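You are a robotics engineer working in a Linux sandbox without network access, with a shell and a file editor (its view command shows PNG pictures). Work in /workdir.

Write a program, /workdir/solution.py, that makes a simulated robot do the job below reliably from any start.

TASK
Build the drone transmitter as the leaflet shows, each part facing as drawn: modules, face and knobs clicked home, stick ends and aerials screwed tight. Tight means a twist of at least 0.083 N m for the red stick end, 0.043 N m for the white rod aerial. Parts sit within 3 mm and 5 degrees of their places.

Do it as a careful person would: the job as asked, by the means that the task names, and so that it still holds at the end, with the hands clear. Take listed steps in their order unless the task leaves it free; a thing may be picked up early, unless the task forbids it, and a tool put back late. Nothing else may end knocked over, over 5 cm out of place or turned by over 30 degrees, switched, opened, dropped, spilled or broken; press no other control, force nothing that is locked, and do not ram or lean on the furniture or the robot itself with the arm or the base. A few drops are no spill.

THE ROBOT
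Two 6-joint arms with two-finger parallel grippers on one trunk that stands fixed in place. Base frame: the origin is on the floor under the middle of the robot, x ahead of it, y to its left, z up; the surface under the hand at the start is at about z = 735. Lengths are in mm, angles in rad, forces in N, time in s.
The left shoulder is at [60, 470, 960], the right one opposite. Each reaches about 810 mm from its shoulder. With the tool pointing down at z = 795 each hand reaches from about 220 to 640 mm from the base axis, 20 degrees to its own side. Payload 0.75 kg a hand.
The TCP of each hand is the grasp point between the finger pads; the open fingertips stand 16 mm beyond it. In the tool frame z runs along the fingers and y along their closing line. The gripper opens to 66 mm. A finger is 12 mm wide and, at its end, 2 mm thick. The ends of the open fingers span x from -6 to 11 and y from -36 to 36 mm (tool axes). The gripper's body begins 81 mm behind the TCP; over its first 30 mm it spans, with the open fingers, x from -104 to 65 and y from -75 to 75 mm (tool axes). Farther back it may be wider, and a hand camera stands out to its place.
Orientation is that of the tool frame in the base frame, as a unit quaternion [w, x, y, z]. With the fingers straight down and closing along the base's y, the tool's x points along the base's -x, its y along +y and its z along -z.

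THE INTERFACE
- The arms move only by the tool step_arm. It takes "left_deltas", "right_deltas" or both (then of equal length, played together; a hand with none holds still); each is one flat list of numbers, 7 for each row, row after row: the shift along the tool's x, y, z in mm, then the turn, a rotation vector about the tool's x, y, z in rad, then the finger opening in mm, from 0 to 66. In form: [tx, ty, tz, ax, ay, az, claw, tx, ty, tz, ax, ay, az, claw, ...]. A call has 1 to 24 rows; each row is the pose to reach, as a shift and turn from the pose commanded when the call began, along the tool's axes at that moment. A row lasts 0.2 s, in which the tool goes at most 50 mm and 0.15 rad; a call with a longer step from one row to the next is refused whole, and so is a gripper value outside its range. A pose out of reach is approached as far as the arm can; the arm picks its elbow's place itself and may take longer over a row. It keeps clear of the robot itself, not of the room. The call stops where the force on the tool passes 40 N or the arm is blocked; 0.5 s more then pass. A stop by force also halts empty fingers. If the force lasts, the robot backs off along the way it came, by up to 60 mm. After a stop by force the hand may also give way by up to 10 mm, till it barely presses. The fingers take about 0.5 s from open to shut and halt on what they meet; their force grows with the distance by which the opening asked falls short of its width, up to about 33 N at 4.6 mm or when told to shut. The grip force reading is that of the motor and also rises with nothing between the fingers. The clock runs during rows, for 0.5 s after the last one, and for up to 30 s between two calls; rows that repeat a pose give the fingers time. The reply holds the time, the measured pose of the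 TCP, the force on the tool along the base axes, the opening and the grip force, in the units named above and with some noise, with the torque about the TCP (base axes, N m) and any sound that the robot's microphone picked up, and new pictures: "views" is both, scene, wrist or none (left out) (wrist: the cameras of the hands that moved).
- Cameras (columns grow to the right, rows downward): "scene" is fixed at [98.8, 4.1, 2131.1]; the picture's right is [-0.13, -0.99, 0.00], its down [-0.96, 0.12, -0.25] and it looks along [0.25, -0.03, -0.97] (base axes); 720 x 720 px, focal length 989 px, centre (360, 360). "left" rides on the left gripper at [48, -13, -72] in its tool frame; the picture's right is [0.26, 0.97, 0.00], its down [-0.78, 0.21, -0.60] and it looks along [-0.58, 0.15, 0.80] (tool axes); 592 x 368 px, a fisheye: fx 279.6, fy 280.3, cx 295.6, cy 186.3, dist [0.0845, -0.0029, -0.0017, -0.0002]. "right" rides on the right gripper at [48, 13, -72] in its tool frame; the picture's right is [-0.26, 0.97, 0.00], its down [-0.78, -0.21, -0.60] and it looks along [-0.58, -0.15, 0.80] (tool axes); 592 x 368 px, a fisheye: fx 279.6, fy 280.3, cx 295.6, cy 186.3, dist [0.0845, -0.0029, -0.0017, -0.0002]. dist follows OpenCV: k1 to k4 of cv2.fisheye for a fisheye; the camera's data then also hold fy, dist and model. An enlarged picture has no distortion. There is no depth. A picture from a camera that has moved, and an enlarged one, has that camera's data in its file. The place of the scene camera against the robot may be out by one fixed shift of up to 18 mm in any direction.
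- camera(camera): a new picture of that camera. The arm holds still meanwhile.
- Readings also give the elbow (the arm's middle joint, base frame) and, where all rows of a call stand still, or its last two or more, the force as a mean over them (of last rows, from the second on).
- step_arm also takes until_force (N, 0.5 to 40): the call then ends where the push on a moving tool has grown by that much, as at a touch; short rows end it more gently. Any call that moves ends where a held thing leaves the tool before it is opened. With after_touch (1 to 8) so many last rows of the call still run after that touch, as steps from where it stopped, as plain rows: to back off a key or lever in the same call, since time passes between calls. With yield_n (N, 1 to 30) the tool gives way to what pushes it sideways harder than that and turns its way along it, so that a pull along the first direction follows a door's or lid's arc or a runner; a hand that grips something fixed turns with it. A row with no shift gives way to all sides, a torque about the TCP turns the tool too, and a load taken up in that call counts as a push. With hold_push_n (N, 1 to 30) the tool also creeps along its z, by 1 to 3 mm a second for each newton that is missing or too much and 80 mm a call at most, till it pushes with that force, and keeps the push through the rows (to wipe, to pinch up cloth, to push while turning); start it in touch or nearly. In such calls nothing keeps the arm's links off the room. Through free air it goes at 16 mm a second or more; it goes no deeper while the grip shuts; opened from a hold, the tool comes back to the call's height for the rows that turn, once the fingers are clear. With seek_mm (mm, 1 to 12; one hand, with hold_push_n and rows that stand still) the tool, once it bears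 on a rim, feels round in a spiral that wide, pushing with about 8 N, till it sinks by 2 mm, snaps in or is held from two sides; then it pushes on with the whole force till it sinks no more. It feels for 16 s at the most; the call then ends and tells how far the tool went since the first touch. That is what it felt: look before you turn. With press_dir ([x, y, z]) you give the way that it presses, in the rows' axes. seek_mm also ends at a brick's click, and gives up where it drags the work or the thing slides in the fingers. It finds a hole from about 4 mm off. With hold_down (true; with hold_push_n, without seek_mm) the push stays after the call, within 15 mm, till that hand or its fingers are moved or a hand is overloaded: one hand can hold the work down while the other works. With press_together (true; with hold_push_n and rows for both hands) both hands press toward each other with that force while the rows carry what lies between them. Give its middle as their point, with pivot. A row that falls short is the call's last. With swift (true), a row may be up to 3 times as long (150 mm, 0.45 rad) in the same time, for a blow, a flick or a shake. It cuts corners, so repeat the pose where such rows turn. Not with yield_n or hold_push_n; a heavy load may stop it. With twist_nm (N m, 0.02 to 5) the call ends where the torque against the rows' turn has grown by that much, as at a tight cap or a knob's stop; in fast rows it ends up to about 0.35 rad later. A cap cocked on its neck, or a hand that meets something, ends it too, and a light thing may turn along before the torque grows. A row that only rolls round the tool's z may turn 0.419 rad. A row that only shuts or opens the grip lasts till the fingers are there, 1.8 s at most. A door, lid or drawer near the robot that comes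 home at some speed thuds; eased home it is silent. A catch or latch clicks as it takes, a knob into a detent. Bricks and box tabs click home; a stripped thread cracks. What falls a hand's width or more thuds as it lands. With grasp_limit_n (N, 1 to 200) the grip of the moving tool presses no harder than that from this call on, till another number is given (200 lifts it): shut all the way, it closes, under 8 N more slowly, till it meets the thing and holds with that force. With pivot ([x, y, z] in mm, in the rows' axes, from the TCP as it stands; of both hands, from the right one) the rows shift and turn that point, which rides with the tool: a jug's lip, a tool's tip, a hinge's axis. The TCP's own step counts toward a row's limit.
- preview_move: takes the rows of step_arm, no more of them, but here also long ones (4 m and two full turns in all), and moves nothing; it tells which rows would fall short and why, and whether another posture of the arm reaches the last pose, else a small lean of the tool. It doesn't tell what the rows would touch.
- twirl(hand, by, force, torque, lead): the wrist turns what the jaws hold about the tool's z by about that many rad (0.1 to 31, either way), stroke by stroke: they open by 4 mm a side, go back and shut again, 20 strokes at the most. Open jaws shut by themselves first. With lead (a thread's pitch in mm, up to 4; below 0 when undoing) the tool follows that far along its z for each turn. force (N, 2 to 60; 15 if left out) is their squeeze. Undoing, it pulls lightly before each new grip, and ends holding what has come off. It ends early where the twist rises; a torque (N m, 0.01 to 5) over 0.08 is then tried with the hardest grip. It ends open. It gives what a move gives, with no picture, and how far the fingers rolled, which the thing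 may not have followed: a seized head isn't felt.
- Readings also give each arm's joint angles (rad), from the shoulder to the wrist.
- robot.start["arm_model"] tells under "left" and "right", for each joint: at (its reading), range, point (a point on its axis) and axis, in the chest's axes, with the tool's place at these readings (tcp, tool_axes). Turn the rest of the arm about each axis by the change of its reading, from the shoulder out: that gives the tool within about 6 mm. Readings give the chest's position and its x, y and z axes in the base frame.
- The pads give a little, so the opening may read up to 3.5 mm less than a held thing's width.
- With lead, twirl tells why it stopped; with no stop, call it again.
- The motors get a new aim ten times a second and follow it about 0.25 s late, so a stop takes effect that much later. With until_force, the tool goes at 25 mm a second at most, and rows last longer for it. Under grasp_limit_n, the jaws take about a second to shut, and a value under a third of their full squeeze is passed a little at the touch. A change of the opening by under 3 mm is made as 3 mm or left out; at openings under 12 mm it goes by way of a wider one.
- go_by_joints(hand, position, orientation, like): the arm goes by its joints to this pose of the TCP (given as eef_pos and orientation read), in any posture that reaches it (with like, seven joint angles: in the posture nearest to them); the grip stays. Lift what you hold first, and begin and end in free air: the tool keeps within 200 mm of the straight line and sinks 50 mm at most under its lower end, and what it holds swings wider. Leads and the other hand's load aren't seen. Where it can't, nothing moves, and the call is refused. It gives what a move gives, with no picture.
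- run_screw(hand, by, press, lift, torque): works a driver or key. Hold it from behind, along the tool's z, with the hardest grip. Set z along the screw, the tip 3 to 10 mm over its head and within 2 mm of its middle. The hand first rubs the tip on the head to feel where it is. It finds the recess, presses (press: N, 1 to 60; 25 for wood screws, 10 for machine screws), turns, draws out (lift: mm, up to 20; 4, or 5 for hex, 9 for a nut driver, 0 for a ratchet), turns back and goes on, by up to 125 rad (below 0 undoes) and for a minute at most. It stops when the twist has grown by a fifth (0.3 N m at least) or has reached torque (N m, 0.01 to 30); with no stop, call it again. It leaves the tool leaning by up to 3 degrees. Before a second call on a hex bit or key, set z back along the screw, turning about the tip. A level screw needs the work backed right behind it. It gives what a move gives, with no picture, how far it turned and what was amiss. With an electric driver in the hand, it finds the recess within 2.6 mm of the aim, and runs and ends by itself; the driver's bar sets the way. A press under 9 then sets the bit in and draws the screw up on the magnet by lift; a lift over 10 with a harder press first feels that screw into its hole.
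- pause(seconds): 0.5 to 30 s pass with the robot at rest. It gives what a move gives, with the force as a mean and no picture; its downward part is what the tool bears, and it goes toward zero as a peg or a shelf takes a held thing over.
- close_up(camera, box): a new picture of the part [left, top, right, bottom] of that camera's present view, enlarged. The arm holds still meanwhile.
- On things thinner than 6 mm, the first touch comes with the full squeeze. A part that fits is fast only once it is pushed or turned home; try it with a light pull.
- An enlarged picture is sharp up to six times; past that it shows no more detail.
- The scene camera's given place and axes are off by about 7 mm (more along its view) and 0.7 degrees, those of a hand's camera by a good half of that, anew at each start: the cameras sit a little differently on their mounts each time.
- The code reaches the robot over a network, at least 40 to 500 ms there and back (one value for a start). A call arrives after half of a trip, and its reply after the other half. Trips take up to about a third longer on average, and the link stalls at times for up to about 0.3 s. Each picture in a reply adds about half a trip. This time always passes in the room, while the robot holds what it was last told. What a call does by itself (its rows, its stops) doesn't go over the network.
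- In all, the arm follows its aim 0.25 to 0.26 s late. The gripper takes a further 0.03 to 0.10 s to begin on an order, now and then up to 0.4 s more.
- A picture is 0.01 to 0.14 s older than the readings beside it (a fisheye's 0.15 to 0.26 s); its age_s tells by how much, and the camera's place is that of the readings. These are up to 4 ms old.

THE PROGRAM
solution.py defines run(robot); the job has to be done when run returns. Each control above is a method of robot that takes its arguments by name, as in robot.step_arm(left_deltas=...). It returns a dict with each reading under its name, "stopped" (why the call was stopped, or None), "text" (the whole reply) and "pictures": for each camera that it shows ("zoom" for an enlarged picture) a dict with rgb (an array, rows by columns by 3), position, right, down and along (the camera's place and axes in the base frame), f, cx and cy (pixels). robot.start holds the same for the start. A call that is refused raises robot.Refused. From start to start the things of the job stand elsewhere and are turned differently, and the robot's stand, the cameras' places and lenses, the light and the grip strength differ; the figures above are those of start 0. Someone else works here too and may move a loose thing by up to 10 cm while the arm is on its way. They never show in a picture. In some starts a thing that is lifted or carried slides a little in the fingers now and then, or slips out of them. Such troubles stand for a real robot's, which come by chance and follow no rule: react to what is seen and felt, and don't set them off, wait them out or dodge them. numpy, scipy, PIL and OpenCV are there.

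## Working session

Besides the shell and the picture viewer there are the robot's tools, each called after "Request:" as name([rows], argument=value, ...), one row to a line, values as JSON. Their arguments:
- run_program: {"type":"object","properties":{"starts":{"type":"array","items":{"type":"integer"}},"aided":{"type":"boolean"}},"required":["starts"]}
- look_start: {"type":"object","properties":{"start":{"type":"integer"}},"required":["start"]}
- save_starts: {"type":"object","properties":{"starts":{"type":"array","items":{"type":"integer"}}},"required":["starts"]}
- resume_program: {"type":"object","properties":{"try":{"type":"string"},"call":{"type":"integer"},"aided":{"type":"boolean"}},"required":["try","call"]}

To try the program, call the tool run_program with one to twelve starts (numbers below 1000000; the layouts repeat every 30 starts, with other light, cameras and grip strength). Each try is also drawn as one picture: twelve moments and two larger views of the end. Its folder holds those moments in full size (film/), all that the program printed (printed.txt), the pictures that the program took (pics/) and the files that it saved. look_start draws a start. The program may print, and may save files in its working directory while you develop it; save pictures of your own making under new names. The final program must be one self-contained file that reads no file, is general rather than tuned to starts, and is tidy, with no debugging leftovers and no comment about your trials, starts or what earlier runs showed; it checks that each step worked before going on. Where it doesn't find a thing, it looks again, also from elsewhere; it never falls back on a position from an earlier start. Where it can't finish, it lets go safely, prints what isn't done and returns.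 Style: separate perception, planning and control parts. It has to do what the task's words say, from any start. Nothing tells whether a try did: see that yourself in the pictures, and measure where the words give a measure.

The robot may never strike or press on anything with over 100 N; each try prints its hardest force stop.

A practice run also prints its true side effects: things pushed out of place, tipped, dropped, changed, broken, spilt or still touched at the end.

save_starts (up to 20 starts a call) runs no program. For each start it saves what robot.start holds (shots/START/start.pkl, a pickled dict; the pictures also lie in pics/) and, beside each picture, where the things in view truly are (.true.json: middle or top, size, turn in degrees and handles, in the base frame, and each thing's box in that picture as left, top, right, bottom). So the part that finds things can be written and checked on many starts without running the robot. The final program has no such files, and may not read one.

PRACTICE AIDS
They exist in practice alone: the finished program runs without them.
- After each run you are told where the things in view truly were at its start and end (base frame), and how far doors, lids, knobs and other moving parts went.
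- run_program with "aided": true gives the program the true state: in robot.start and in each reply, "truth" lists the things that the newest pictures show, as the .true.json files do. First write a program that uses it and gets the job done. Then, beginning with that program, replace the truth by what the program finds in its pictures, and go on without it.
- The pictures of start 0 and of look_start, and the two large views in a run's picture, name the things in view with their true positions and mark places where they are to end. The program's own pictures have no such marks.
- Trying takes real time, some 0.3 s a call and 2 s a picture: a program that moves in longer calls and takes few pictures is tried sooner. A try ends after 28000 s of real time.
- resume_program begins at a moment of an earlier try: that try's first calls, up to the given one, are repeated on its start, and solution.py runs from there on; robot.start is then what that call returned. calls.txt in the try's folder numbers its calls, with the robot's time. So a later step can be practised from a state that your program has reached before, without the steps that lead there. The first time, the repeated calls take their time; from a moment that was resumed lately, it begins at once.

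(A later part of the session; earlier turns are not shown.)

```bash
cd /workdir && cat src/27_kinds.py src/30_view.py src/35_grid.py
```

```text
@dataclass(eq=False)
class Kind:
    """A kind of part: its shape, the ways to hold it, and how it goes into the transmitter."""
    name: str
    mesh: Mesh
    period: float  # the turn about z after which it looks the same; 0 if it is round
    grips: list = ()  # (spot between the fingers, closing direction or None for any level one, width, cost)
    seats: list = ()  # its poses in the base's frame
    gates: tuple = (7.9,)  # how far above its seat it meets the things that guide it
    clicks: bool = False
    twist: float = 0.0  # the least twist (N m) with which it is screwed tight
    thread: float = 0.0  # how far it turns on its way down
    squeeze: float = 200.0  # the grip (N) with which it is tightened; the fingers slip before it comes to harm
    lies: bool = False  # it is found on its side
    favour: float = 1.0  # its weight against kinds that look much like it

    @cached_property
    def middle(self):
        return (self.mesh.low + self.mesh.high) / 2

    @cached_property
    def radius(self):
        return norm(self.mesh.quads.reshape(-1, 3)[:, :2]).max()

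    @cached_property
    def hull(self):
        corners = self.mesh.quads.reshape(-1, 3)
        return corners[ConvexHull(corners).vertices]

    @cached_property
    def skin(self):
        return self.mesh.surface(max(6.0, self.radius / 6))

    @cached_property
    def turns(self):
        """The turns about z that leave it looking the same."""
        return np.array([flat_pose(0, 0, 0, yaw) for yaw in np.arange(0, 2 * np.pi - 1e-6, self.period or 15 * DEG)])

    @cached_property
    def rests(self):
        """The ways it can lie, as rotations with the yaw after which they repeat; the usual one first."""
        sides = [(rot(EY * np.pi / 2) @ rot(EZ * turn), 2 * np.pi)
                 for turn in np.arange(0, max(self.period, 1) - 0.1, np.pi / 2)]
        upright, over = [(np.eye(3), self.period)], [(rot(EX * np.pi), self.period)]
        if self.radius > 45:
            return upright
        return sides + upright + over if self.lies else upright + sides + over

    def resting(self, middle, rotation):
        """Its pose on the table with its middle over a point."""
        return pose((*(middle - rotation @ self.middle)[:2], TABLE_Z - (self.hull @ rotation[2]).min()), rotation)

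    @cached_property
    def holds(self):
        """All poses of the tool in the part's frame that grip it, with the widths and costs of these grips."""
        tools, widths, costs = [], [], []
        for spot, closing, width, cost in self.grips:
            ways = [heading(k * 15 * DEG) for k in range(24)] if closing is None else [closing, -closing]
            for way, lean in itertools.product(ways, np.arange(-180, 180, 10) * DEG):
                along = EX if way[2] else -EZ
                R = rot(way * lean) @ np.c_[np.cross(way, along), way, along]
                pinch = PINCH * (0, 1, 1) if self.twist and lean == 0 else PINCH  # it is to be on the wrist's axis
                tools.append(pose(spot - R @ pinch, R))
                widths.append(width)
                costs.append(cost)
        return np.array(tools), np.array(widths), np.array(costs)


THREAD_LEAD = 0.7 / (2 * np.pi)  # mm for each rad
ROUGH = 2.5  # the cost of a grip that is only good for moving a thing about


def box_grips(z, size_x, size_y):
    return [((0, 0, z), EY, size_y, 0.0), ((0, 0, z), EX, size_x, 0.3 if size_x < 50 else 1.5)]


def both_sides(x, y, z):
    return [pose((-x, y, z)), pose((x, y, z))]


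BASE = Kind("base", base_mesh(), 2 * np.pi, [((0, 68.5, 14), EY, 3, 0.5), ((0, -68.5, 19), EY, 3, 2.0)]
            + [((side * 83.5, y, 14), EX, 3, 0.5) for side in (-1, 1) for y in (-41, 41)]
            + [((side * 40, 83, 11), EX, 22, 0.0) for side in (-1, 1)])
BATTERY = Kind("battery", battery_mesh(), 2 * np.pi, box_grips(19, 58, 30), [pose((0, -47, 6))])
BOARD = Kind("board", board_mesh(), 2 * np.pi,
             [((0, 0, 9), EX, 45.7, 0.0), ((0, -18, 15.5), EY, 20, 1.5), ((0, 19, 15.5), EY, 18, 1.5)],
             [pose((0, 14, 6))], (14,))
RADIO = Kind("radio module", radio_mesh(), np.pi, box_grips(13, 29.7, 19.7), [pose((0, 33, 15.9))], (6,), clicks=True)
DISPLAY = Kind("display module", display_mesh(), 2 * np.pi, box_grips(14, 37.8, 25.7), [pose((0, -4, 15.9))], (6,),
               clicks=True)
MOTOR = Kind("motor", motor_mesh(), 0, [((0, 0, 16), None, 16, 0.0)], both_sides(56, -43, 6))
TOGGLE = Kind("toggle switch", toggle_mesh(), np.pi, box_grips(21, 17.6, 13.8), both_sides(56, 51, 6))
STICK = Kind("stick unit", stick_mesh(), np.pi, box_grips(22, 43.5, 39.5) + [((0, 0, 51), None, 4, ROUGH)],
             both_sides(52, 8, 6))
FACE = Kind("face", face_mesh(), 2 * np.pi, [((0, 25, 26), EY, 23.6, 0.0), ((0, 25, 26), EX, 15.6, 1.0)],
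            [pose((0, 0, 20))], (23, 6.5), clicks=True)
KNOB = Kind("knob", knob_mesh(), 0, [((0, 0, 9), None, 17.4, 0.0)], both_sides(27, 52, 39), (8,), clicks=True)
CAP = Kind("stick end", cap_mesh(), 0, [((0, 0, 8), None, 12.3, 0.0), ((0, 0, 9), EZ, 18, ROUGH)],
           both_sides(52, 8, 50.6), (9.1,), twist=0.083, thread=8 * np.pi, lies=True)
AERIAL = Kind("aerial", aerial_mesh(), 0, [((0, 0, 48), None, 13.9, 0.0)], both_sides(40, 81, 20), (7.8,),
              twist=0.043, thread=12 * np.pi, squeeze=24.0)
HOLDER = Kind("aerial holder", holder_mesh(), np.pi)
HOLDER_SEATS = both_sides(22.5, 0, 10)
LOADED_HOLDERS = [HOLDER] + [Kind(f"holder with {count} aerials", join(HOLDER.mesh, *map(AERIAL.mesh.moved, HOLDER_SEATS[:count])),
                                  2 * np.pi / count, favour=1.15 ** count) for count in (1, 2)]
LEAFLET_ORDER = [BATTERY, BOARD, RADIO, DISPLAY, MOTOR, TOGGLE, STICK, FACE, KNOB, CAP, AERIAL]
KINDS = [BASE, HOLDER] + LEAFLET_ORDER  # DEV


@dataclass(eq=False)
class Thing:
    kind: Kind
    T: np.ndarray

    @property
    def mesh(self):
        return self.kind.mesh.moved(self.T)

    @property
    def middle(self):
        return apply(self.T, self.kind.middle)

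    @property
    def upright(self):
        return self.T[2, 2] > 0.95

# =============================================================================
# Perception: pictures, and the camera's true place from the grid of the mat
# =============================================================================

GRID_PITCH = 50.0
CHANNELS = np.array([[1 / 3, 1 / 3, 1 / 3], [1, 0, -1], [0, 1, -1]])


class View:
    """An undistorted picture. T is the camera's pose, first as read, then as located."""

    def __init__(self, picture, usual_mat=(4.9, -0.65, -0.3)):
        self.rgb = picture["rgb"]
        self.f = float(picture["f"])
        self.centre = np.array([picture["cx"], picture["cy"]], float) - 0.5
        u, _, vt = np.linalg.svd(np.array([picture["right"], picture["down"], picture["along"]], float).T)
        self.read = pose(picture["position"], u @ vt)
        self.T, self.usual_mat = self.read, np.array(usual_mat)
        self.size = np.array(self.rgb.shape[1::-1])
        self.hand = None  # mesh of the fingers, in the camera's frame
        self.mat_map = np.ones((1, 1), bool)  # where on the table the mat lies
        self.tone = np.log(cv2.GaussianBlur(self.rgb.astype(np.float32), (0, 0), 0.8) + 25)

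    @cached_property
    def colour(self):
        """Each pixel's brightness, redness and greenness against blue, on a log scale."""
        smooth = np.log(cv2.GaussianBlur(self.rgb.astype(np.float32), (0, 0), 1.3) + 8)
        return cv2.transform(smooth, CHANNELS)

    @cached_property
    def mat_colour(self):
        bright, red, green = self.colour[::4, ::4].reshape(-1, 3).T
        likely = (red < -0.3) & (red > -1.1) & (green < -0.08) & (green > -0.5) & (bright > np.log(55))
        if likely.mean() < 0.25:
            return self.usual_mat
        return np.array([np.median(channel[likely]) for channel in (bright, red, green)])

    @cached_property
    def mat(self):
        bright, red, green = cv2.split(self.colour - self.mat_colour.astype(np.float32))
        return (np.abs(red) < 0.22) & (np.abs(green - 0.45 * red) < 0.08) & (bright > -0.8)

    def local(self, points):
        return (np.asarray(points, float) - self.T[:3, 3]) @ self.T[:3, :3]

    def pixels(self, local):
        return self.f * local[..., :2] / np.maximum(local[..., 2:], 1.0) + self.centre

    def project(self, points):
        return self.pixels(self.local(points))

    def rays(self, pixels):
        return np.c_[(pixels - self.centre) / self.f, np.ones(len(pixels))]

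    def on_plane(self, pixels, z=TABLE_Z):
        rays = self.rays(pixels) @ self.T[:3, :3].T
        return self.T[:3, 3] + rays * ((z - self.T[2, 3]) / np.minimum(rays[:, 2], -1e-3))[:, None]

    def inside(self, pixels, margin=0):
        return ((pixels >= margin) & (pixels <= self.size - 1 - margin)).all(-1)


def sample(image, pixels):
    """Bilinear values of an image at pixels of shape (n, m, 2)."""
    return cv2.remap(image, pixels.astype(np.float32), None, cv2.INTER_LINEAR, borderMode=cv2.BORDER_REPLICATE)


def cast(quads, rays):
    """Depth and index of the first quad (camera frame) that each ray meets; inf and -1 for none."""
    depth, index = np.full(len(rays), np.inf), np.full(len(rays), -1)
    normals = np.cross(quads[:, 2] - quads[:, 0], quads[:, 3] - quads[:, 1])
    offsets = (normals * quads[:, 0]).sum(1)
    if len(rays) == 0:
        return depth, index
    flat = quads[..., :2] / np.maximum(quads[..., 2:], 1e-3)
    low, high = flat.min(1), flat.max(1)
    facing = (offsets < 0) & (quads[..., 2].max(1) > 0)
    order = np.argsort(rays[:, 1])
    for part in np.array_split(order, 1 + len(rays) // 400):
        r = rays[part].astype(np.float32)
        near = np.flatnonzero(facing & (low <= r[:, :2].max(0)).all(1) & (high >= r[:, :2].min(0)).all(1))
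        if len(near) == 0:
            continue
        corners = quads[near].transpose(1, 0, 2)
        walls = np.cross(corners, np.roll(corners, -1, 0)).astype(np.float32)
        hit = r @ walls[0].T <= 0
        for wall in walls[1:]:
            hit &= r @ wall.T <= 0
        i, j = np.nonzero(hit)
        i, j = part[i], near[j]
        along = offsets[j] / np.minimum((normals[j] * rays[i]).sum(1), -1e-9)
        far_first = np.argsort(-along)
        depth[i[far_first]], index[i[far_first]] = along[far_first], j[far_first]
    return depth, index



def ridge_points(image, valid):
    """Points on thin bright lines that run about down an image: column, row and slope."""
    smooth = cv2.GaussianBlur(image, (0, 0), 1.3, sigmaY=5)
    ridge, twist = -cv2.Sobel(smooth, -1, 2, 0)[::3], cv2.Sobel(smooth, -1, 1, 1)[::3]
    valid = cv2.erode(valid, np.ones((19, 9), np.uint8))[::3] > 0
    if valid.sum() < 500:
        return np.zeros((3, 0))
    strong = valid & (ridge > 4.2 * np.median(np.abs(ridge[valid])))
    row, column = np.nonzero(strong[:, 1:-1] & (ridge[:, 1:-1] > ridge[:, :-2]) & (ridge[:, 1:-1] >= ridge[:, 2:]))
    before, middle, after = (ridge[row, column + k] for k in range(3))
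    turn, power = (cv2.blur(ridge * x * valid, (5, 7))[row, column + 1] for x in (twist, ridge))
    return np.array([column + 1 + 0.5 * (before - after) / (before - 2 * middle + after), 3 * row, turn / power])


def grid_lines(view):
    """Bits of the mat's lines: their rays, the normals of their planes of sight, and the axis that they cross."""
    height = view.T[2, 3] - TABLE_Z
    corners = view.on_plane(np.array([(0, 0), (0, 1), (1, 0), (1, 1)]) * view.size)[:, :2]
    low = np.maximum(corners.min(0), view.T[:2, 3] - 1.4 * height)
    high = np.minimum(corners.max(0), view.T[:2, 3] + 1.4 * height)
    step = 1.1 * height / view.f
    to_world = np.array([[step, 0, low[0]], [0, step, low[1]], [0, 0, TABLE_Z]])
    to_camera = view.T[:3, :3].T @ (to_world - np.outer(view.T[:3, 3], EZ))
    to_picture = np.array([[view.f, 0, view.centre[0]], [0, view.f, view.centre[1]], EZ]) @ to_camera
    size = tuple(np.clip((high - low) / step, 32, 1100).astype(int).tolist())
    top, valid = (cv2.warpPerspective(image, to_picture, size, flags=cv2.INTER_LINEAR | cv2.WARP_INVERSE_MAP)
                  for image in (np.log(view.rgb[..., :2].sum(2, dtype=np.float32) + 10), view.mat.astype(np.uint8)))
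    rays, normals, axes = [], [], []
    for axis, images in enumerate(((top, valid), (top.T.copy(), valid.T.copy()))):
        across, along, slope = ridge_points(*images)
        one, order = np.ones(len(across)), [axis, 1 - axis, 2]
        ray = np.c_[across, along, one][:, order] @ to_camera.T
        rays.append(unit(ray))
        normals.append(unit(np.cross(ray, np.c_[slope, one, 0 * one][:, order] @ to_camera.T)))
        axes.append(np.full(len(across), axis))
    return np.concatenate(rays), np.concatenate(normals), np.concatenate(axes)


def rough_grid_pose(T, rays, normals, axes):
    """The camera's turn from the lines' directions, then its place from their spacing."""
    R, lines = T[:3, :3], np.eye(3)[1 - axes]
    for limit in (0.25, 0.2, 0.15, 0.1, 0.07, 0.05, 0.05):
        planes = normals @ R.T
        miss, J = (planes * lines).sum(1), np.cross(planes, lines)
        weighted = J.T * tukey(miss, limit)
        R = rot(-np.linalg.solve(weighted @ J + 0.5 * np.eye(3), weighted @ miss + 0.5 * rotvec(R @ T[:3, :3].T))) @ R
    down = rays @ R.T
    spread = -down[np.arange(len(axes)), axes] / down[:, 2]
    heights = T[2, 3] - TABLE_Z + np.arange(-20.0, 21)
    waves = np.exp(2j * np.pi * (T[axes, 3] + np.outer(heights, spread)) / GRID_PITCH) * down[:, 2] ** 2
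    phases = np.array([waves[:, axes == axis].sum(1) for axis in (0, 1)])
    best = np.abs(phases).sum(0).argmax()
    return pose((*T[:2, 3] - np.angle(phases[:, best]) * GRID_PITCH / (2 * np.pi), TABLE_Z + heights[best]), R)


def locate_on_grid(view, cov):
    """The camera's pose by the grid and the information on it, or None. cov belongs to view.T."""
    rough = np.trace(cov[3:, 3:]) > (0.8 * DEG) ** 2
    rays, normals, axes = grid_lines(view)
    if len(axes) < 60:
        return None
    T = rough_grid_pose(view.T, rays, normals, axes) if rough else view.T
    prior, index = np.linalg.inv(cov), np.arange(len(axes))
    for limit in (12, 8, 5, 3, 2, 1.5, 1.2, 1.2):
        down, height = rays @ T[:3, :3].T, T[2, 3] - TABLE_Z
        by_shift = np.eye(3)[axes]
        by_shift[:, 2] = -down[index, axes] / down[:, 2]
        by_ray = by_shift * (-height / down[:, 2:])
        scale = view.f / rays[:, 2] / norm((by_ray @ T[:3, :3])[:, :2])
        miss = wrap(T[axes, 3] + height * by_shift[:, 2], GRID_PITCH) * scale
        J = np.c_[by_shift, np.cross(down, by_ray)] * scale[:, None]
        weights = tukey(miss, limit) / limit ** 2
        information, pull = (J.T * weights) @ J, -(J.T * weights) @ miss
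        T = nudged(T, np.linalg.solve(information + prior, pull + prior @ difference(view.T, T)))
    found = np.bincount(axes[weights > 0], minlength=2)
    if found.sum() < max(60, 0.3 * len(axes)) or (rough and found.min() < 100):
        return None
    return T, information
```

```bash
cd /workdir && cat src/40_fit.py src/42_colours.py
```

```text
# =============================================================================
# Perception: fitting a shape to the edges in a picture
# =============================================================================

def shaded(material, normals):
    """The tone that faces of these materials and directions are expected to have."""
    return np.log(ALBEDO[material] * (0.55 + 0.45 * np.clip(normals[:, 2:], -0.3, 1)) + 25)


class Outline:
    """Points on the edges of a mesh that a view shows, and the steps in colour found across them."""

    def __init__(self, view, mesh, T, others=(), count=500):
        self.view = view
        to_camera = inverse(view.T) @ T
        eye = inverse(to_camera)[:3, 3]
        front = ((eye - mesh.quads[:, 0]) * mesh.normals).sum(1) > 0
        a, b = front[mesh.sides.T]
        chosen = np.flatnonzero((mesh.crease & (a | b)) | (a != b))
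        ends = apply(to_camera, mesh.edges[chosen])
        seen = view.pixels(ends)
        keep = (ends[..., 2].min(1) > 15) & (seen.max(1) > 0).all(1) & (seen.min(1) < view.size).all(1)
        chosen, lengths = chosen[keep], np.minimum(norm(seen[keep, 1] - seen[keep, 0]), 600)
        total = np.r_[0, np.cumsum(lengths)]
        spacing = max(total[-1] / (2 * count), 3.0)
        marks = np.arange(spacing / 2, total[-1], spacing)
        k = np.searchsorted(total, marks) - 1
        self.edge, self.fraction = chosen[k], (marks - total[k]) / lengths[k]
        self.points, self.tangents = self.on_mesh(mesh)
        pixels, normals, local = self.project(T)

        quads = np.concatenate([apply(to_camera, mesh.quads)] + [view.local(other.quads) for other in others])
        holes = np.concatenate([np.zeros(len(mesh.quads), bool)]
                               + [other.material == MATERIAL["open"] for other in others] + [[False]])
        tones = np.concatenate([shaded(mesh.material, mesh.normals @ T[:3, :3].T)]
                               + [shaded(other.material, other.normals) for other in others]
                               + [shaded([MATERIAL["mat"]], EZ[None])])
        both = np.concatenate([pixels - normals, pixels + normals])
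        depth, face = cast(quads, view.rays(both))
        through = holes[face]
        depth[through], face[through] = cast(quads[:len(mesh.quads)], view.rays(both[through]))
        depth, face = depth.reshape(2, -1), face.reshape(2, -1)
        own = (face >= 0) & (face < len(mesh.quads))
        slack = 0.6 + 4 * local[:, 2] / view.f + 9 * ~mesh.crease[self.edge]
        keep = (view.inside(pixels, 4) & (depth.min(0) > local[:, 2] - slack)
                & (own & (depth < local[:, 2] + 3 * slack)).any(0) & (face[0] != face[1]))
        if view.hand is not None:
            wide = np.concatenate([pixels - 5 * normals, pixels + 5 * normals])
            keep &= np.isinf(cast(view.hand.quads, view.rays(wide))[0]).reshape(2, -1).all(0)
        self.contrast = tones[face[1]] - tones[face[0]]
        self.only(keep)

    def on_mesh(self, mesh):
        start, end = mesh.edges[self.edge, 0], mesh.edges[self.edge, 1]
        return start + (end - start) * self.fraction[:, None], unit(end - start)

    def project(self, T):
        to_camera = inverse(self.view.T) @ T
        local = apply(to_camera, self.points)
        pixels = self.view.pixels(local)
        along = unit(self.view.pixels(local + 0.05 * self.tangents @ to_camera[:3, :3].T) - pixels)
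        return pixels, np.c_[-along[:, 1], along[:, 0]], local

    def only(self, keep):
        self.contrast, self.edge, self.fraction = self.contrast[keep], self.edge[keep], self.fraction[keep]
        self.points, self.tangents = self.points[keep], self.tangents[keep]

    def slopes(self, T):
        """How many pixels each point moves across its edge by a nudge of T."""
        _, normals, local = self.project(T)
        pull = np.c_[normals, -(normals * local[:, :2]).sum(1) / local[:, 2]] * (self.view.f / local[:, 2:])
        pull = pull @ self.view.T[:3, :3].T
        return np.c_[pull, np.cross(self.points @ T[:3, :3].T, pull)]

    def search(self, T, reach):
        """Finds the steps in colour within reach pixels across each point, and how well they suit it."""
        self.origin, self.normals, _ = self.project(T)
        self.stride = max(1.0, reach / 40)
        steps = np.arange(-np.ceil(reach / self.stride) - 2, np.ceil(reach / self.stride) + 2.1) * self.stride
        line = self.origin[:, None] + steps[None, :, None] * self.normals[:, None]
        along = np.c_[self.normals[:, 1], -self.normals[:, 0]][:, None]
        profile = sum(sample(self.view.tone, line + side * along) for side in (-2, 0, 2)) / 3
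        change = profile[:, 2:] - profile[:, :-2]
        size = norm(change)
        expected = norm(self.contrast)[:, None]
        agree = (change * self.contrast[:, None]).sum(2) / np.maximum(size * expected, 1e-6)
        trust = np.clip(expected / 0.4, 0, 0.85)
        faint = np.maximum(0.08, 0.12 * expected)
        suit = size ** 2 / (size ** 2 + faint ** 2) * (1 - trust + trust * np.clip(agree + 0.3, 0, 1))
        before, middle, after = size[:, :-2], size[:, 1:-1], size[:, 2:]
        peak = (middle > before) & (middle >= after)
        vertex = 0.5 * (before - after) / np.minimum(before - 2 * middle + after, -1e-9)
        self.offsets = steps[2:-2] + self.stride * np.where(peak, vertex, 0)
        self.suit = suit[:, 1:-1] * peak

    def scores(self, moves, spread):
        """How well the edges suit after each of many moves (pixels across, one row for each)."""
        width = self.suit.shape[1]
        table = np.zeros_like(self.suit)
        padded = np.pad(self.suit, ((0, 0), (width, width)))
        span = min(int(2.5 * spread / self.stride) + 1, width)
        for k in range(-span, span + 1):
            table = np.maximum(table, padded[:, width + k:2 * width + k] * np.exp(-0.5 * (k * self.stride / spread) ** 2))
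        index = np.clip(moves / self.stride + width / 2, 0, width - 1).astype(np.intp)
        return table.ravel()[index + width * np.arange(len(table))].mean(1)

    def match(self, T, spread):
        """Each point's distance to the steps near it (pixels), its weight, and the best step's merit."""
        moved = ((self.view.project(apply(T, self.points)) - self.origin) * self.normals).sum(1)
        gap = self.offsets - moved[:, None]
        weights = self.suit * np.exp(-0.5 * (gap / spread) ** 2)
        total, best = weights.sum(1), weights.max(1)
        return (weights * gap).sum(1) / np.maximum(total, 1e-9), best * total / (total + 0.05), best


@dataclass
class Estimate:
    """A pose, the covariance of a nudge of it, and the share of its edges that a picture bore out."""
    T: np.ndarray
    cov: np.ndarray
    support: float = 0.0


def within(T, shift, turn, axes=None):
    """An estimate with these standard deviations along and about the given axes."""
    frame = np.kron(np.eye(2), np.eye(3) if axes is None else axes[:3, :3])
    spread = np.r_[np.broadcast_to(shift, 3), np.broadcast_to(turn, 3)]
    return Estimate(T, frame @ np.diag(spread ** 2 + 1e-10) @ frame.T)


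TRIALS = np.r_[np.zeros((1, 6)), np.random.default_rng(1).normal(size=(1199, 6))]


def fit(view, mesh, prior, others=(), least_contrast=0.0):
    """The pose of a mesh that suits both the prior estimate and the edges in a view."""
    def edges(T, count):
        found = Outline(view, mesh, T, others, count)
        if len(found.points) < count / 3:
            found = Outline(view, mesh, T, others, 6 * count)
        found.only(norm(found.contrast) >= least_contrast)
        return found

    T, root, stiffness = prior.T, np.linalg.cholesky(prior.cov), np.linalg.inv(prior.cov)
    per_mm = view.f / norm(view.local(apply(T, (mesh.low + mesh.high) / 2)))
    sharp = max(1.0, 0.2 * per_mm)
    spread = np.inf
    for scale in 0.4 ** np.arange(4):
        outline = edges(T, 160)
        if len(outline.points) < 12:
            return Estimate(prior.T, prior.cov)
        steps = scale * TRIALS @ root.T
        moves = steps @ outline.slopes(T).T
        spread = max(0.22 * np.sqrt((moves ** 2).mean()), sharp)
        outline.search(T, 13 * spread)
        away = steps + difference(T, prior.T)
        T = nudged(T, steps[np.argmax(outline.scores(moves, spread) - 0.004 * (away @ stiffness * away).sum(1))])
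        if spread <= 1.5 * sharp:
            break
    outline = edges(T, 500)
    if len(outline.points) < 12:
        return Estimate(prior.T, prior.cov)
    outline.search(T, 4 * spread + 3)
    trust = min(1.0, 60 / len(outline.points)) / (0.7 * sharp) ** 2
    for spread in np.r_[np.geomspace(1.3 * spread, sharp, 5), sharp]:
        miss, weights, merit = outline.match(T, spread)
        J = outline.slopes(T)
        weighted = J.T * weights * trust
        cov = np.linalg.inv(weighted @ J + stiffness)
        T = nudged(T, cov @ (1.2 * weighted @ miss + stiffness @ difference(prior.T, T)))
    return Estimate(T, (cov + cov.T) / 2, merit.mean())


# =============================================================================
# Perception: telling things apart by their colours
# =============================================================================

SWATCH, SWATCH_REACH = 56, 7
COLOUR_SPREAD = np.array([0.22, 0.11, 0.06], np.float32)


def appearances():
    """Each material's colours against the mat's, upright and level, under a few lights."""
    upright = np.array([0.38, 0.46, 0.57])
    lights = np.array([[upright * 0.7, upright, upright * 1.3, (upright + 1) / 2], [[0.7] * 3, [1] * 3, [1] * 3, [1] * 3]])
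    glare = np.array([[0, 0, 0, 0], [0, 0, 0.12, 0.4]])[..., None] * SHINE[:, None, None, None]
    colours = ALBEDO[:, None, None] * lights
    colours = np.log(colours + (255 - colours) * np.minimum(glare, 1) + 8) - np.log(ALBEDO[MATERIAL["mat"]] + 8)
    return (colours @ CHANNELS.T).reshape(-1, 4, 3).astype(np.float32)


APPEARANCES = appearances()


class Swatch:
    """A coarse copy of a part of a view, with the gain in likelihood if a pixel shows some material."""

    def __init__(self, view, points, others=()):
        self.view = view
        pixels = view.project(points)
        self.step = max((pixels.max(0) - pixels.min(0)).max() / SWATCH, 1.0)
        self.middle = (pixels.max(0) + pixels.min(0)) / 2
        grid = self.middle + self.step * (np.indices((SWATCH, SWATCH)).transpose(2, 1, 0) - (SWATCH - 1) / 2)
        self.rays = view.rays(grid.reshape(-1, 2))
        colours = (sample(view.colour, grid).reshape(-1, 3) - view.mat_colour).astype(np.float32)
        a, b = APPEARANCES / COLOUR_SPREAD, colours / COLOUR_SPREAD
        distance = ((a ** 2).sum(2)[..., None] - 2 * a @ b.T).min(1) + (b ** 2).sum(1)
        self.likelihood = -np.log1p(np.minimum(distance, 60) / 3)
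        self.depth, behind = np.full(len(self.rays), np.inf), np.full(len(self.rays), 2 * MATERIAL["mat"] + 1)
        for other in others:
            index, depth, label = self.draw(other, np.eye(4))
            self.depth[index], behind[index] = depth, label
        self.open = view.inside(grid.reshape(-1, 2)) & np.isinf(cast(view.hand.quads, self.rays)[0])
        self.open &= np.isfinite(self.depth) | ~off_mat(view, grid.reshape(-1, 2))
        self.gain = (self.likelihood - self.likelihood[behind, np.arange(len(behind))]) * self.open

    def draw(self, mesh, T):
        """The pixels in which a mesh would show, with their depths and labels."""
        quads = apply(inverse(self.view.T) @ T, mesh.quads)
        flat = (quads[..., :2] / np.maximum(quads[..., 2:], 1)).reshape(-1, 2)
        index = np.flatnonzero((self.rays[:, :2] >= flat.min(0)).all(1) & (self.rays[:, :2] <= flat.max(0)).all(1))
        depth, face = cast(quads, self.rays[index])
        front = depth < self.depth[index]
        face = face[front]
        return index[front], depth[front], 2 * mesh.material[face] + (mesh.normals[face] @ T[2, :3] > 0.7)

    def merit(self, mesh, T):
        """The sum of the gains where a mesh shows, and the number of those pixels."""
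        index, _, label = self.draw(mesh, T)
        return self.gain[label, index].sum(), self.open[index].sum()

    @cached_property
    def padded(self):
        return np.pad(self.gain.reshape(-1, SWATCH, SWATCH), ((0, 0),) + ((SWATCH_REACH,) * 2,) * 2).ravel()

    def best_shift(self, mesh, T):
        """The greatest merit when a mesh is slid level by a few pixels, and its pose then."""
        index, _, label = self.draw(mesh, T)
        thin, side = 1 + len(index) // 500, SWATCH + 2 * SWATCH_REACH
        shifts = np.indices((2 * SWATCH_REACH + 1,) * 2).reshape(2, -1)
        places = (label * side + index // SWATCH) * side + index % SWATCH
        merits = self.padded[places[::thin] + (shifts[1] * side + shifts[0])[:, None]].sum(1) * thin
        middle = apply(T, (mesh.low + mesh.high) / 2)
        pixel = self.view.project(middle) + self.step * (shifts[:, merits.argmax()] - SWATCH_REACH)
        return merits.max(), shifted(T, self.view.on_plane(pixel[None], middle[2])[0] - middle)
```

```bash
cd /workdir && cat src/45_scene.py src/47_identify.py src/60_plan.py
```

```text
# =============================================================================
# Perception: what lies where on the table
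# =============================================================================

MAP_LOW, MAP_SIZE, MAT_CELL = np.array([100.0, -800.0]), np.array([900, 1600]), 5
LEAFLET_X = 660.0  # nothing is put down beyond this, where the leaflet stands
WORK_LOW, WORK_HIGH = np.array([190.0, -640.0]), np.array([800.0, 640.0])


def on_map(grid, points):
    """The values of a map of the table at points."""
    cells = np.clip((points[..., :2] - MAP_LOW) // MAT_CELL, 0, np.array(grid.shape) - 1).astype(int)
    return grid[cells[..., 0], cells[..., 1]]


def off_mat(view, pixels):
    """Which pixels look past the near edge or the sides of the mat."""
    points = view.on_plane(pixels)
    return (points[:, 0] < LEAFLET_X) & ~on_map(view.mat_map, points)


def silhouette(view, quads, grow=0):
    """The pixels that quads, given in the camera's frame, cover."""
    mask = np.zeros(view.size[::-1], np.uint8)
    ahead = quads[quads[..., 2].max(1) > 5]
    for corners in np.clip(view.pixels(ahead) * 4, -1e5, 1e5).astype(np.int32):
        cv2.fillConvexPoly(mask, corners, 1, shift=2)
    return cv2.dilate(mask, np.ones((2 * grow + 1,) * 2, np.uint8)) > 0


@dataclass
class Blob:
    middle: np.ndarray  # where its middle lies if that is just above the table
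    corners: np.ndarray
    area: float
    whole: bool  # clear of the fingers and of the picture's border


def find_blobs(view, known):
    """Patches that are neither mat, nor fingers, nor one of the known things."""
    hidden = silhouette(view, view.hand.quads, 6)
    hidden[:2] = hidden[-2:] = hidden[:, :2] = hidden[:, -2:] = True
    rest = ~view.mat & ~hidden
    rest[rest] = ~off_mat(view, np.argwhere(rest)[:, ::-1])
    for thing in known:
        local = view.local(apply(thing.T, thing.kind.hull))
        if local[:, 2].min() > 10:
            cover = np.zeros(rest.shape, np.uint8)
            outer = cv2.convexHull(view.pixels(local).astype(np.int32))
            cv2.fillConvexPoly(cover, outer, 1)
            cv2.polylines(cover, [outer], True, 1, int(2 + 8 * view.f / local[:, 2].mean()))
            rest &= cover == 0
    rest = cv2.morphologyEx(rest.astype(np.uint8), cv2.MORPH_OPEN, np.ones((3, 3), np.uint8))
    rest = cv2.morphologyEx(rest, cv2.MORPH_CLOSE, np.ones((5, 5), np.uint8))
    count, labels, stats, middles = cv2.connectedComponentsWithStats(rest)
    cut = set(labels[cv2.dilate(hidden.astype(np.uint8), np.ones((5, 5), np.uint8)) > 0].tolist())
    blobs = []
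    for label, middle in enumerate(view.on_plane(middles[1:], TABLE_Z + 10), 1):
        left, top, width, height, pixels = stats[label]
        local = view.local(middle)
        area = pixels * local[2] ** 3 / norm(local) / view.f ** 2
        near = norm(local) < 1.9 * (view.T[2, 3] - TABLE_Z)
        if near and 60 < area < 36000 and (middle[:2] > WORK_LOW).all() and (middle[:2] < WORK_HIGH).all():
            corners = np.array([(0, 0), (0, 1), (1, 0), (1, 1)]) * (width, height) + (left, top)
            blobs.append(Blob(middle, view.on_plane(corners, TABLE_Z + 10), area, label not in cut))
    return blobs


class Scene:
    """The things found so far, the parts that have become one with the base, and where bare mat has been seen."""

    def __init__(self):
        self.things = []
        self.assembly, self.fitted = BASE, []
        self.cells = MAP_LOW + (np.indices(MAP_SIZE // MAT_CELL).transpose(1, 2, 0) + 0.5) * MAT_CELL
        self.bare, self.mat = np.zeros((2, *self.cells.shape[:2]), bool)

    def all_of(self, kind):
        return [thing for thing in self.things if thing.kind is kind]

    def besides(self, *things):
        return [thing for thing in self.things if thing not in things]

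    @property
    def base(self):
        return self.all_of(self.assembly)[0]

    def lacking(self):
        """The kinds of which fewer have been found than there are."""
        return [kind for kind in (self.assembly, HOLDER, *LEAFLET_ORDER)
                if len(self.all_of(kind)) + self.fitted.count(kind) < max(len(kind.seats), 1)]

    def rack(self):
        """The holder and the aerials that stand on it."""
        holders = self.all_of(HOLDER)
        return holders + [aerial for aerial in self.all_of(AERIAL) for holder in holders
                          if aerial.upright and norm((aerial.middle - holder.middle)[:2]) < 35]

    def expected(self, point):
        """The kinds that may turn up at a point: those that are lacking, and those that may have been moved there."""
        near = [thing.kind for thing in self.things if thing.kind.radius < 60 and thing.kind is not AERIAL
                and norm((thing.middle - point)[:2]) < 125]
        kinds = list(dict.fromkeys(self.lacking() + near))
        elsewhere = self.fitted.count(AERIAL) + sum(aerial not in self.rack() for aerial in self.all_of(AERIAL))
        return kinds + LOADED_HOLDERS[1:3 - elsewhere] * (HOLDER in kinds)

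    def add(self, thing):
        """Takes in a thing; if its kind is complete, it stands for the nearest one of them."""
        if thing.kind in LOADED_HOLDERS:
            aerials = [Thing(AERIAL, thing.T @ seat) for seat in HOLDER_SEATS[:LOADED_HOLDERS.index(thing.kind)]]
            self.things = self.besides(*self.rack()) + [Thing(HOLDER, thing.T)] + aerials
        elif thing.kind in self.lacking():
            self.things.append(thing)
        else:
            min(self.all_of(thing.kind), key=lambda other: norm(other.middle - thing.middle)).T = thing.T

    def forget(self, thing):
        """Drops a thing that is no longer where it was; the holder and its aerials go together."""
        self.things = self.besides(*self.rack()) if thing in self.rack() else self.besides(thing)

    def join_to_base(self, thing, seat):
        base = self.base
        base.kind = self.assembly = replace(base.kind, mesh=join(base.kind.mesh, thing.kind.mesh.moved(seat)))
        self.things.remove(thing)
        self.fitted.append(thing.kind)

    def around(self, point, reach, without=None):
        """The shapes of the things near a point."""
        return [thing.mesh for thing in self.things
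                if thing is not without and norm((thing.middle - point)[:2]) < reach + thing.kind.radius]

    def note_mat(self, view):
        local = view.local(np.dstack([self.cells, np.full(self.bare.shape, TABLE_Z)]))
        pixels = view.pixels(local)
        seen = view.inside(pixels, 2) & (norm(local) < 2 * (view.T[2, 3] - TABLE_Z)) & (local[..., 2] > 0)
        mat = cv2.erode((view.mat & ~silhouette(view, view.hand.quads, 6)).astype(np.uint8), np.ones((3, 3), np.uint8))
        self.bare |= seen & (sample(mat, pixels) > 0)
        bare = cv2.morphologyEx(self.bare.astype(np.uint8), cv2.MORPH_OPEN, np.ones((3, 3), np.uint8))
        count, labels, stats, _ = cv2.connectedComponentsWithStats(bare)
        if count > 1:
            largest = (labels == 1 + stats[1:, cv2.CC_STAT_AREA].argmax()).astype(np.uint8)
            self.mat[:] = cv2.erode(cv2.fillConvexPoly(largest, cv2.convexHull(cv2.findNonZero(largest)), 1), None)

    def room(self, things):
        """A map of the distance to the nearest of some things or to the edge of the mat."""
        free = (self.mat & (self.cells[..., 0] < LEAFLET_X)).astype(np.uint8)
        for thing in things:
            cells = (apply(thing.T, thing.kind.hull)[:, :2] - MAP_LOW) // MAT_CELL
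            cv2.fillConvexPoly(free, cv2.convexHull(cells[:, ::-1].astype(np.int32)), 0)
        return cv2.distanceTransform(free, cv2.DIST_L2, 5) * MAT_CELL


def footprint(view, kind, T):
    """The area that a thing covers in a view, as measured on the table."""
    return cv2.contourArea(cv2.convexHull(
        view.on_plane(view.project(apply(T, kind.hull)), TABLE_Z + 10)[:, :2].astype(np.float32)))


def on_table(T, shift, yaw, tilt=0.004):
    """The estimate for a thing that rests on something level."""
    return within(T, [shift, shift, 0.8], [tilt, tilt, yaw])


def best_turns(swatch, kind, rest, period, middle):
    """The few yaws of a resting thing that suit the colours best: (merit, kind, pose) each."""
    yaws = np.arange(0, max(period, 0.1), 15 * DEG)
    found = [swatch.best_shift(kind.mesh, kind.resting(middle, rot(EZ * yaw) @ rest)) for yaw in yaws]
    chosen = []
    for k in np.argsort([-merit for merit, _ in found]):
        if len(chosen) < 4 and all(abs(wrap(yaws[k] - yaws[other], period)) > 0.4 for other in chosen):
            chosen.append(k)
    return [(found[k][0] * kind.favour, kind, found[k][1]) for k in chosen]


def identify(view, blob, kinds, others=(), any_rest=False):
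    """The thing that best explains a blob in an enlarged view, or None."""
    outward = blob.corners - blob.middle
    swatch = Swatch(view, blob.middle + unit(outward) * np.maximum(1.15 * norm(outward) + 6, 40)[:, None], others)
    pixel, guesses = view.project(blob.middle)[None], []
    for kind in kinds:
        for rest, period in kind.rests if any_rest else kind.rests[:1]:
            middle = view.on_plane(pixel, apply(kind.resting(blob.middle, rest), kind.middle)[2])[0]
            if 0.12 < blob.area / footprint(view, kind, kind.resting(middle, rest)) < 4:
                guesses += best_turns(swatch, kind, rest, period, middle)
    guesses.sort(key=lambda guess: -guess[0])
    results = [judge(swatch, kind, on_table(T, 1.5 + kind.radius / 25, 0.12 * has_yaw(kind, T)), others)
               for merit, kind, T in guesses[:6] if merit > 0.7 * guesses[0][0] > 0]
    return max(results, key=lambda result: result[0], default=(0, None))[1]


def has_yaw(kind, T):
    return bool(kind.period) or abs(T[2, 2]) < 0.5


def judge(swatch, kind, prior, others):
    """Fits a kind of thing to a view: the merit of the fit, and the thing if edges and colours bear it out."""
    found = fit(swatch.view, kind.mesh, prior, others)
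    merit, pixels = swatch.merit(kind.mesh, found.T)
    log('  judge', kind.name, 'gain %.2f support %.2f' % (merit / max(pixels, 1), found.support), 'moved', difference(found.T, prior.T), level=2)  # DEV
    keep('judge', swatch.view, kind, prior, found, others)  # DEV
    if merit < 0.35 * max(pixels, 20) or found.support < 0.3:
        return 0.0, None
    return merit * kind.favour * (0.2 + found.support), Thing(kind, found.T)


def refind(view, thing, others, shift):
    """The thing's pose if it is still about where it was, or None. It may turn out to lie end for end."""
    kind, middle = thing.kind, pose(thing.middle)
    swatch = Swatch(view, thing.middle + 1.15 * (apply(thing.T, kind.hull) - thing.middle), others)
    yaw = min(0.1, shift / kind.radius) * has_yaw(kind, thing.T)
    merit, found = judge(swatch, kind, on_table(thing.T, shift, yaw), others)
    if kind.lies or (has_yaw(kind, thing.T) and not (kind.period == np.pi and thing.upright)):
        over = middle @ pose(rotation=rot(np.pi * (EZ if yaw else EX))) @ inverse(middle) @ thing.T
        other_merit, other = judge(swatch, kind, on_table(over, shift, yaw), others)
        found = other if other_merit > 1.06 * merit else found
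    return found.T if found else None


def has_gone(view, thing):
    """Whether a view shows bare mat where a thing should be."""
    points = thing.middle + 0.6 * (apply(thing.T, thing.kind.skin) - thing.middle)
    pixels = view.project(points)
    seen = view.inside(pixels, 2) & (view.local(points)[:, 2] > 20) & np.isinf(cast(view.hand.quads, view.rays(pixels))[0])
    if seen.mean() < 0.6 or norm(view.local(thing.middle)) > 550:
        return False
    return sample(view.mat.astype(np.uint8), pixels[seen][None]).mean() > 0.8


# =============================================================================
# Planning: room for the hand, postures, ways
# =============================================================================

TOOL_DOWN = np.diag([-1.0, 1.0, -1.0])
LONGEST_SPAN = 599.0
JOINT_MARGIN = np.array([0.1, 0.035, 0.1, 0.1, 0.1, 0.15])
MOST_LEAN = 55 * DEG
CARRY_HEIGHT = 66.0
STAND_X, STAND_HEIGHT = 165.0, 125.0  # how far ahead and how high above the table the robot's stand reaches
FINGER_ROOM = ((7, 2.5, 0.2), (4, 2.5, 0.8), (2, 2, 3.0), (0.4, 0.4, np.inf))
BODY_ROOM = ((36, 16, 0.3), (28, 11, 1.5), (21, 6, np.inf))


def hand_points():
    """Points all over the shut hand and its track as it comes in, and the side to which each moves as it opens."""
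    body = join(box(30, 75, -170, -81, "finger"), box(14, 25, -150, -62, "finger").at(52),
                box(52, 30, -111, -83, "finger").at(-52), box(61, 30, -230, -111, "finger").at(-61),
                box(40, 45, -230, -170, "finger")).surface(30)
    fine, coarse = FINGERS[1].surface(4), FINGERS[1].surface(12)
    track = [(x, 0, z) for x in (-1, 3, 8) for z in range(-40, 16, 10)]
    finger = np.r_[fine[fine[:, 2] > 4], coarse[coarse[:, 2] <= 4], track]
    return np.r_[finger, finger * (1, -1, 1), body], np.repeat([1, -1, 0], [len(finger), len(finger), len(body)])


HAND_POINTS, HAND_SIDES = hand_points()


def hand_at(tools, openings):
    """The hand's points for poses (n, 4, 4) of the tool and openings of the fingers."""
    points = HAND_POINTS + np.multiply.outer(np.outer(openings, HAND_SIDES) / 2, EY)
    return points @ tools[:, :3, :3].transpose(0, 2, 1) + tools[:, None, :3, 3]


class Terrain:
    """The height of some things and of the robot's stand around a cloud of points."""

    def __init__(self, things, points, cell=1.0):
        flat = points[..., :2].reshape(-1, 2)
        low, high = flat.min(0) - 40, flat.max(0) + 40
        self.cell = max((high - low).max() / 400, cell)
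        self.cells = tuple(np.moveaxis(((points[..., :2] - low) / self.cell).astype(int), -1, 0))
        self.above = points[..., 2] - TABLE_Z
        self.heights = np.zeros(((high - low) / self.cell).astype(int) + 1, np.float32)
        self.heights[:max(int((STAND_X - low[0]) / self.cell), 0)] = STAND_HEIGHT
        meshes = [thing.mesh for thing in things if (np.abs(2 * thing.middle[:2] - low - high) < high - low + 230).all()]
        quads = np.concatenate([mesh.quads[mesh.normals[:, 2] > 0.01] for mesh in meshes] + [np.zeros((0, 4, 3))])
        tops = quads[..., 2].max(1) - TABLE_Z
        corners = np.round(8 * ((quads[..., :2] - low) / self.cell - 0.5))[..., ::-1].astype(np.int32)
        for k in np.argsort(tops):
            cv2.fillConvexPoly(self.heights, np.ascontiguousarray(corners[k]), float(tops[k]), shift=3)

    def under(self, margin):
        """The greatest height within a margin beside each point."""
        size = 2 * round(margin / self.cell) + 1
        return cv2.dilate(self.heights, cv2.getStructuringElement(cv2.MORPH_ELLIPSE, (size, size)))[self.cells]

    def cost(self, steps):
        """For each row of points, the sum of the costs of the steps (margin beside, margin above, cost) that it breaks."""
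        total = 0.0
        for beside, above, cost in steps:
            heights = self.under(beside)
            total = total + np.where(((heights > 0) & (self.above < heights + above)).any(-1), cost, 0)
        return total


def crowding(points, things, gripped=None):
    """A cost for each row of hand's points: inf where it hits something, 0 with ample room."""
    if len(points) == 0:
        return np.zeros(0)
    body = np.resize(HAND_SIDES == 0, points.shape[1])
    return (Terrain([thing for thing in things if thing is not gripped], points[:, ~body]).cost(FINGER_ROOM)
            + Terrain(things, points[:, body], 4.0).cost(BODY_ROOM))


def lean_of(tools):
    return np.arccos(np.clip(-tools[..., 2, 2], -1, 1))


def strain(arm, tools):
    """How awkward the arm's posture is at true poses (..., 4, 4) of its tool; inf out of reach."""
    q = arm.calibration.true_joints(tools)
    chain = arm.chain
    span = np.sqrt(chain.upper ** 2 + chain.fore ** 2 + 2 * chain.upper * chain.fore * np.cos(q[..., 2] - chain.crook))
    allowed = ((q > chain.low + JOINT_MARGIN) & (q < chain.high - JOINT_MARGIN)).all(-1) & (span < LONGEST_SPAN) & (span > 200)
    allowed &= (np.abs(q[..., 3]) < 1.5) & (q[..., 4] > 0.3)
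    cost = (np.maximum(span - 540, 0) / 35) ** 2 + (np.maximum(280 - span, 0) / 60) ** 2
    cost += (np.maximum(0.75 - q[..., 4], 0) / 0.25) ** 2
    cost += (np.maximum(q[..., 1] - chain.high[1] + 0.15, 0) / 0.08) ** 2
    for failed in arm.failures:
        alike = (tools[..., :3, :3] * failed[:3, :3]).sum((-1, -2)) > 1 + 2 * np.cos(25 * DEG)
        cost += 2.5 * (alike & (norm(tools[..., :3, 3] - failed[:3, 3]) < 25))
    return np.where(allowed, cost + 0.3 * q[..., 3] ** 2 + (q[..., 5] / 2.8) ** 4, np.inf)


def viewpoint(arm, target, distance, facing=None):
    """A pose of the tool from which its camera sees a point from above, clear of the fingers, or None.

    facing is the level direction from the camera's side of the hand to the fingers, if it matters.
    """
    outward = np.arctan2(*(target - arm.chain.shoulder)[1::-1])
    yaws = outward + np.arange(-150, 151, 30) * DEG if facing is None else facing + np.arange(-20, 21, 20) * DEG
    sight = unit([-0.26, -0.07 * np.sign(arm.mount[1, 3]), 0.96])
    tools, costs = [], []
    for yaw, lean in itertools.product(yaws, np.arange(-10, 51, 5) * DEG):
        R = rot(heading(outward - np.pi / 2) * lean) @ rot(EZ * yaw) @ TOOL_DOWN
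        tools.append(pose(target - R @ (distance * sight + arm.mount[:3, 3]), R))
        costs.append((np.arccos(-(R @ sight)[2]) / (25 * DEG)) ** 2 + 0.3 * norm(rotvec(R @ arm.tool[:3, :3].T)))
    costs = costs + strain(arm, np.array(tools))
    return tools[np.argmin(costs)] if np.isfinite(costs.min()) else None


def backed(tool, height):
    """The tool drawn back along its fingers until it is so much higher."""
    moved = tool.copy()
    moved[..., :3, 3] += tool[..., :3, 2] * height / tool[..., 2:3, 2]
    return moved


def route(arm, goal, things):
    """Poses from the tool to a goal: straight up, across above everything on the way, straight down."""
    first, last = arm.calibration.true_joints(np.array([arm.tool, goal]))
    count = 2 + int(max(norm(goal[:3, 3] - arm.tool[:3, 3]) / 30, np.abs(last - first).max() / 0.2))
    tools = np.array([arm.calibration.true_tool(q) for q in np.linspace(first, last, count)])
    points = hand_at(tools, np.full(count, max(arm.gap, arm.opening)))
    if arm.load:
        points = np.concatenate([points, [apply(T @ arm.grasp, arm.load.kind.skin) for T in tools]], 1)
    floor = np.maximum(Terrain(things, points, 5.0).under(28) + 16, CARRY_HEIGHT)
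    lifts = np.maximum((TABLE_Z + floor - points[..., 2]).max(1), 0)
    lifts = np.max([np.roll(np.pad(lifts, 2), k)[2:-2] for k in range(-2, 3)], 0)
    return [shifted(T, EZ * lift) for T, lift in zip(tools, lifts)] + [goal]
```

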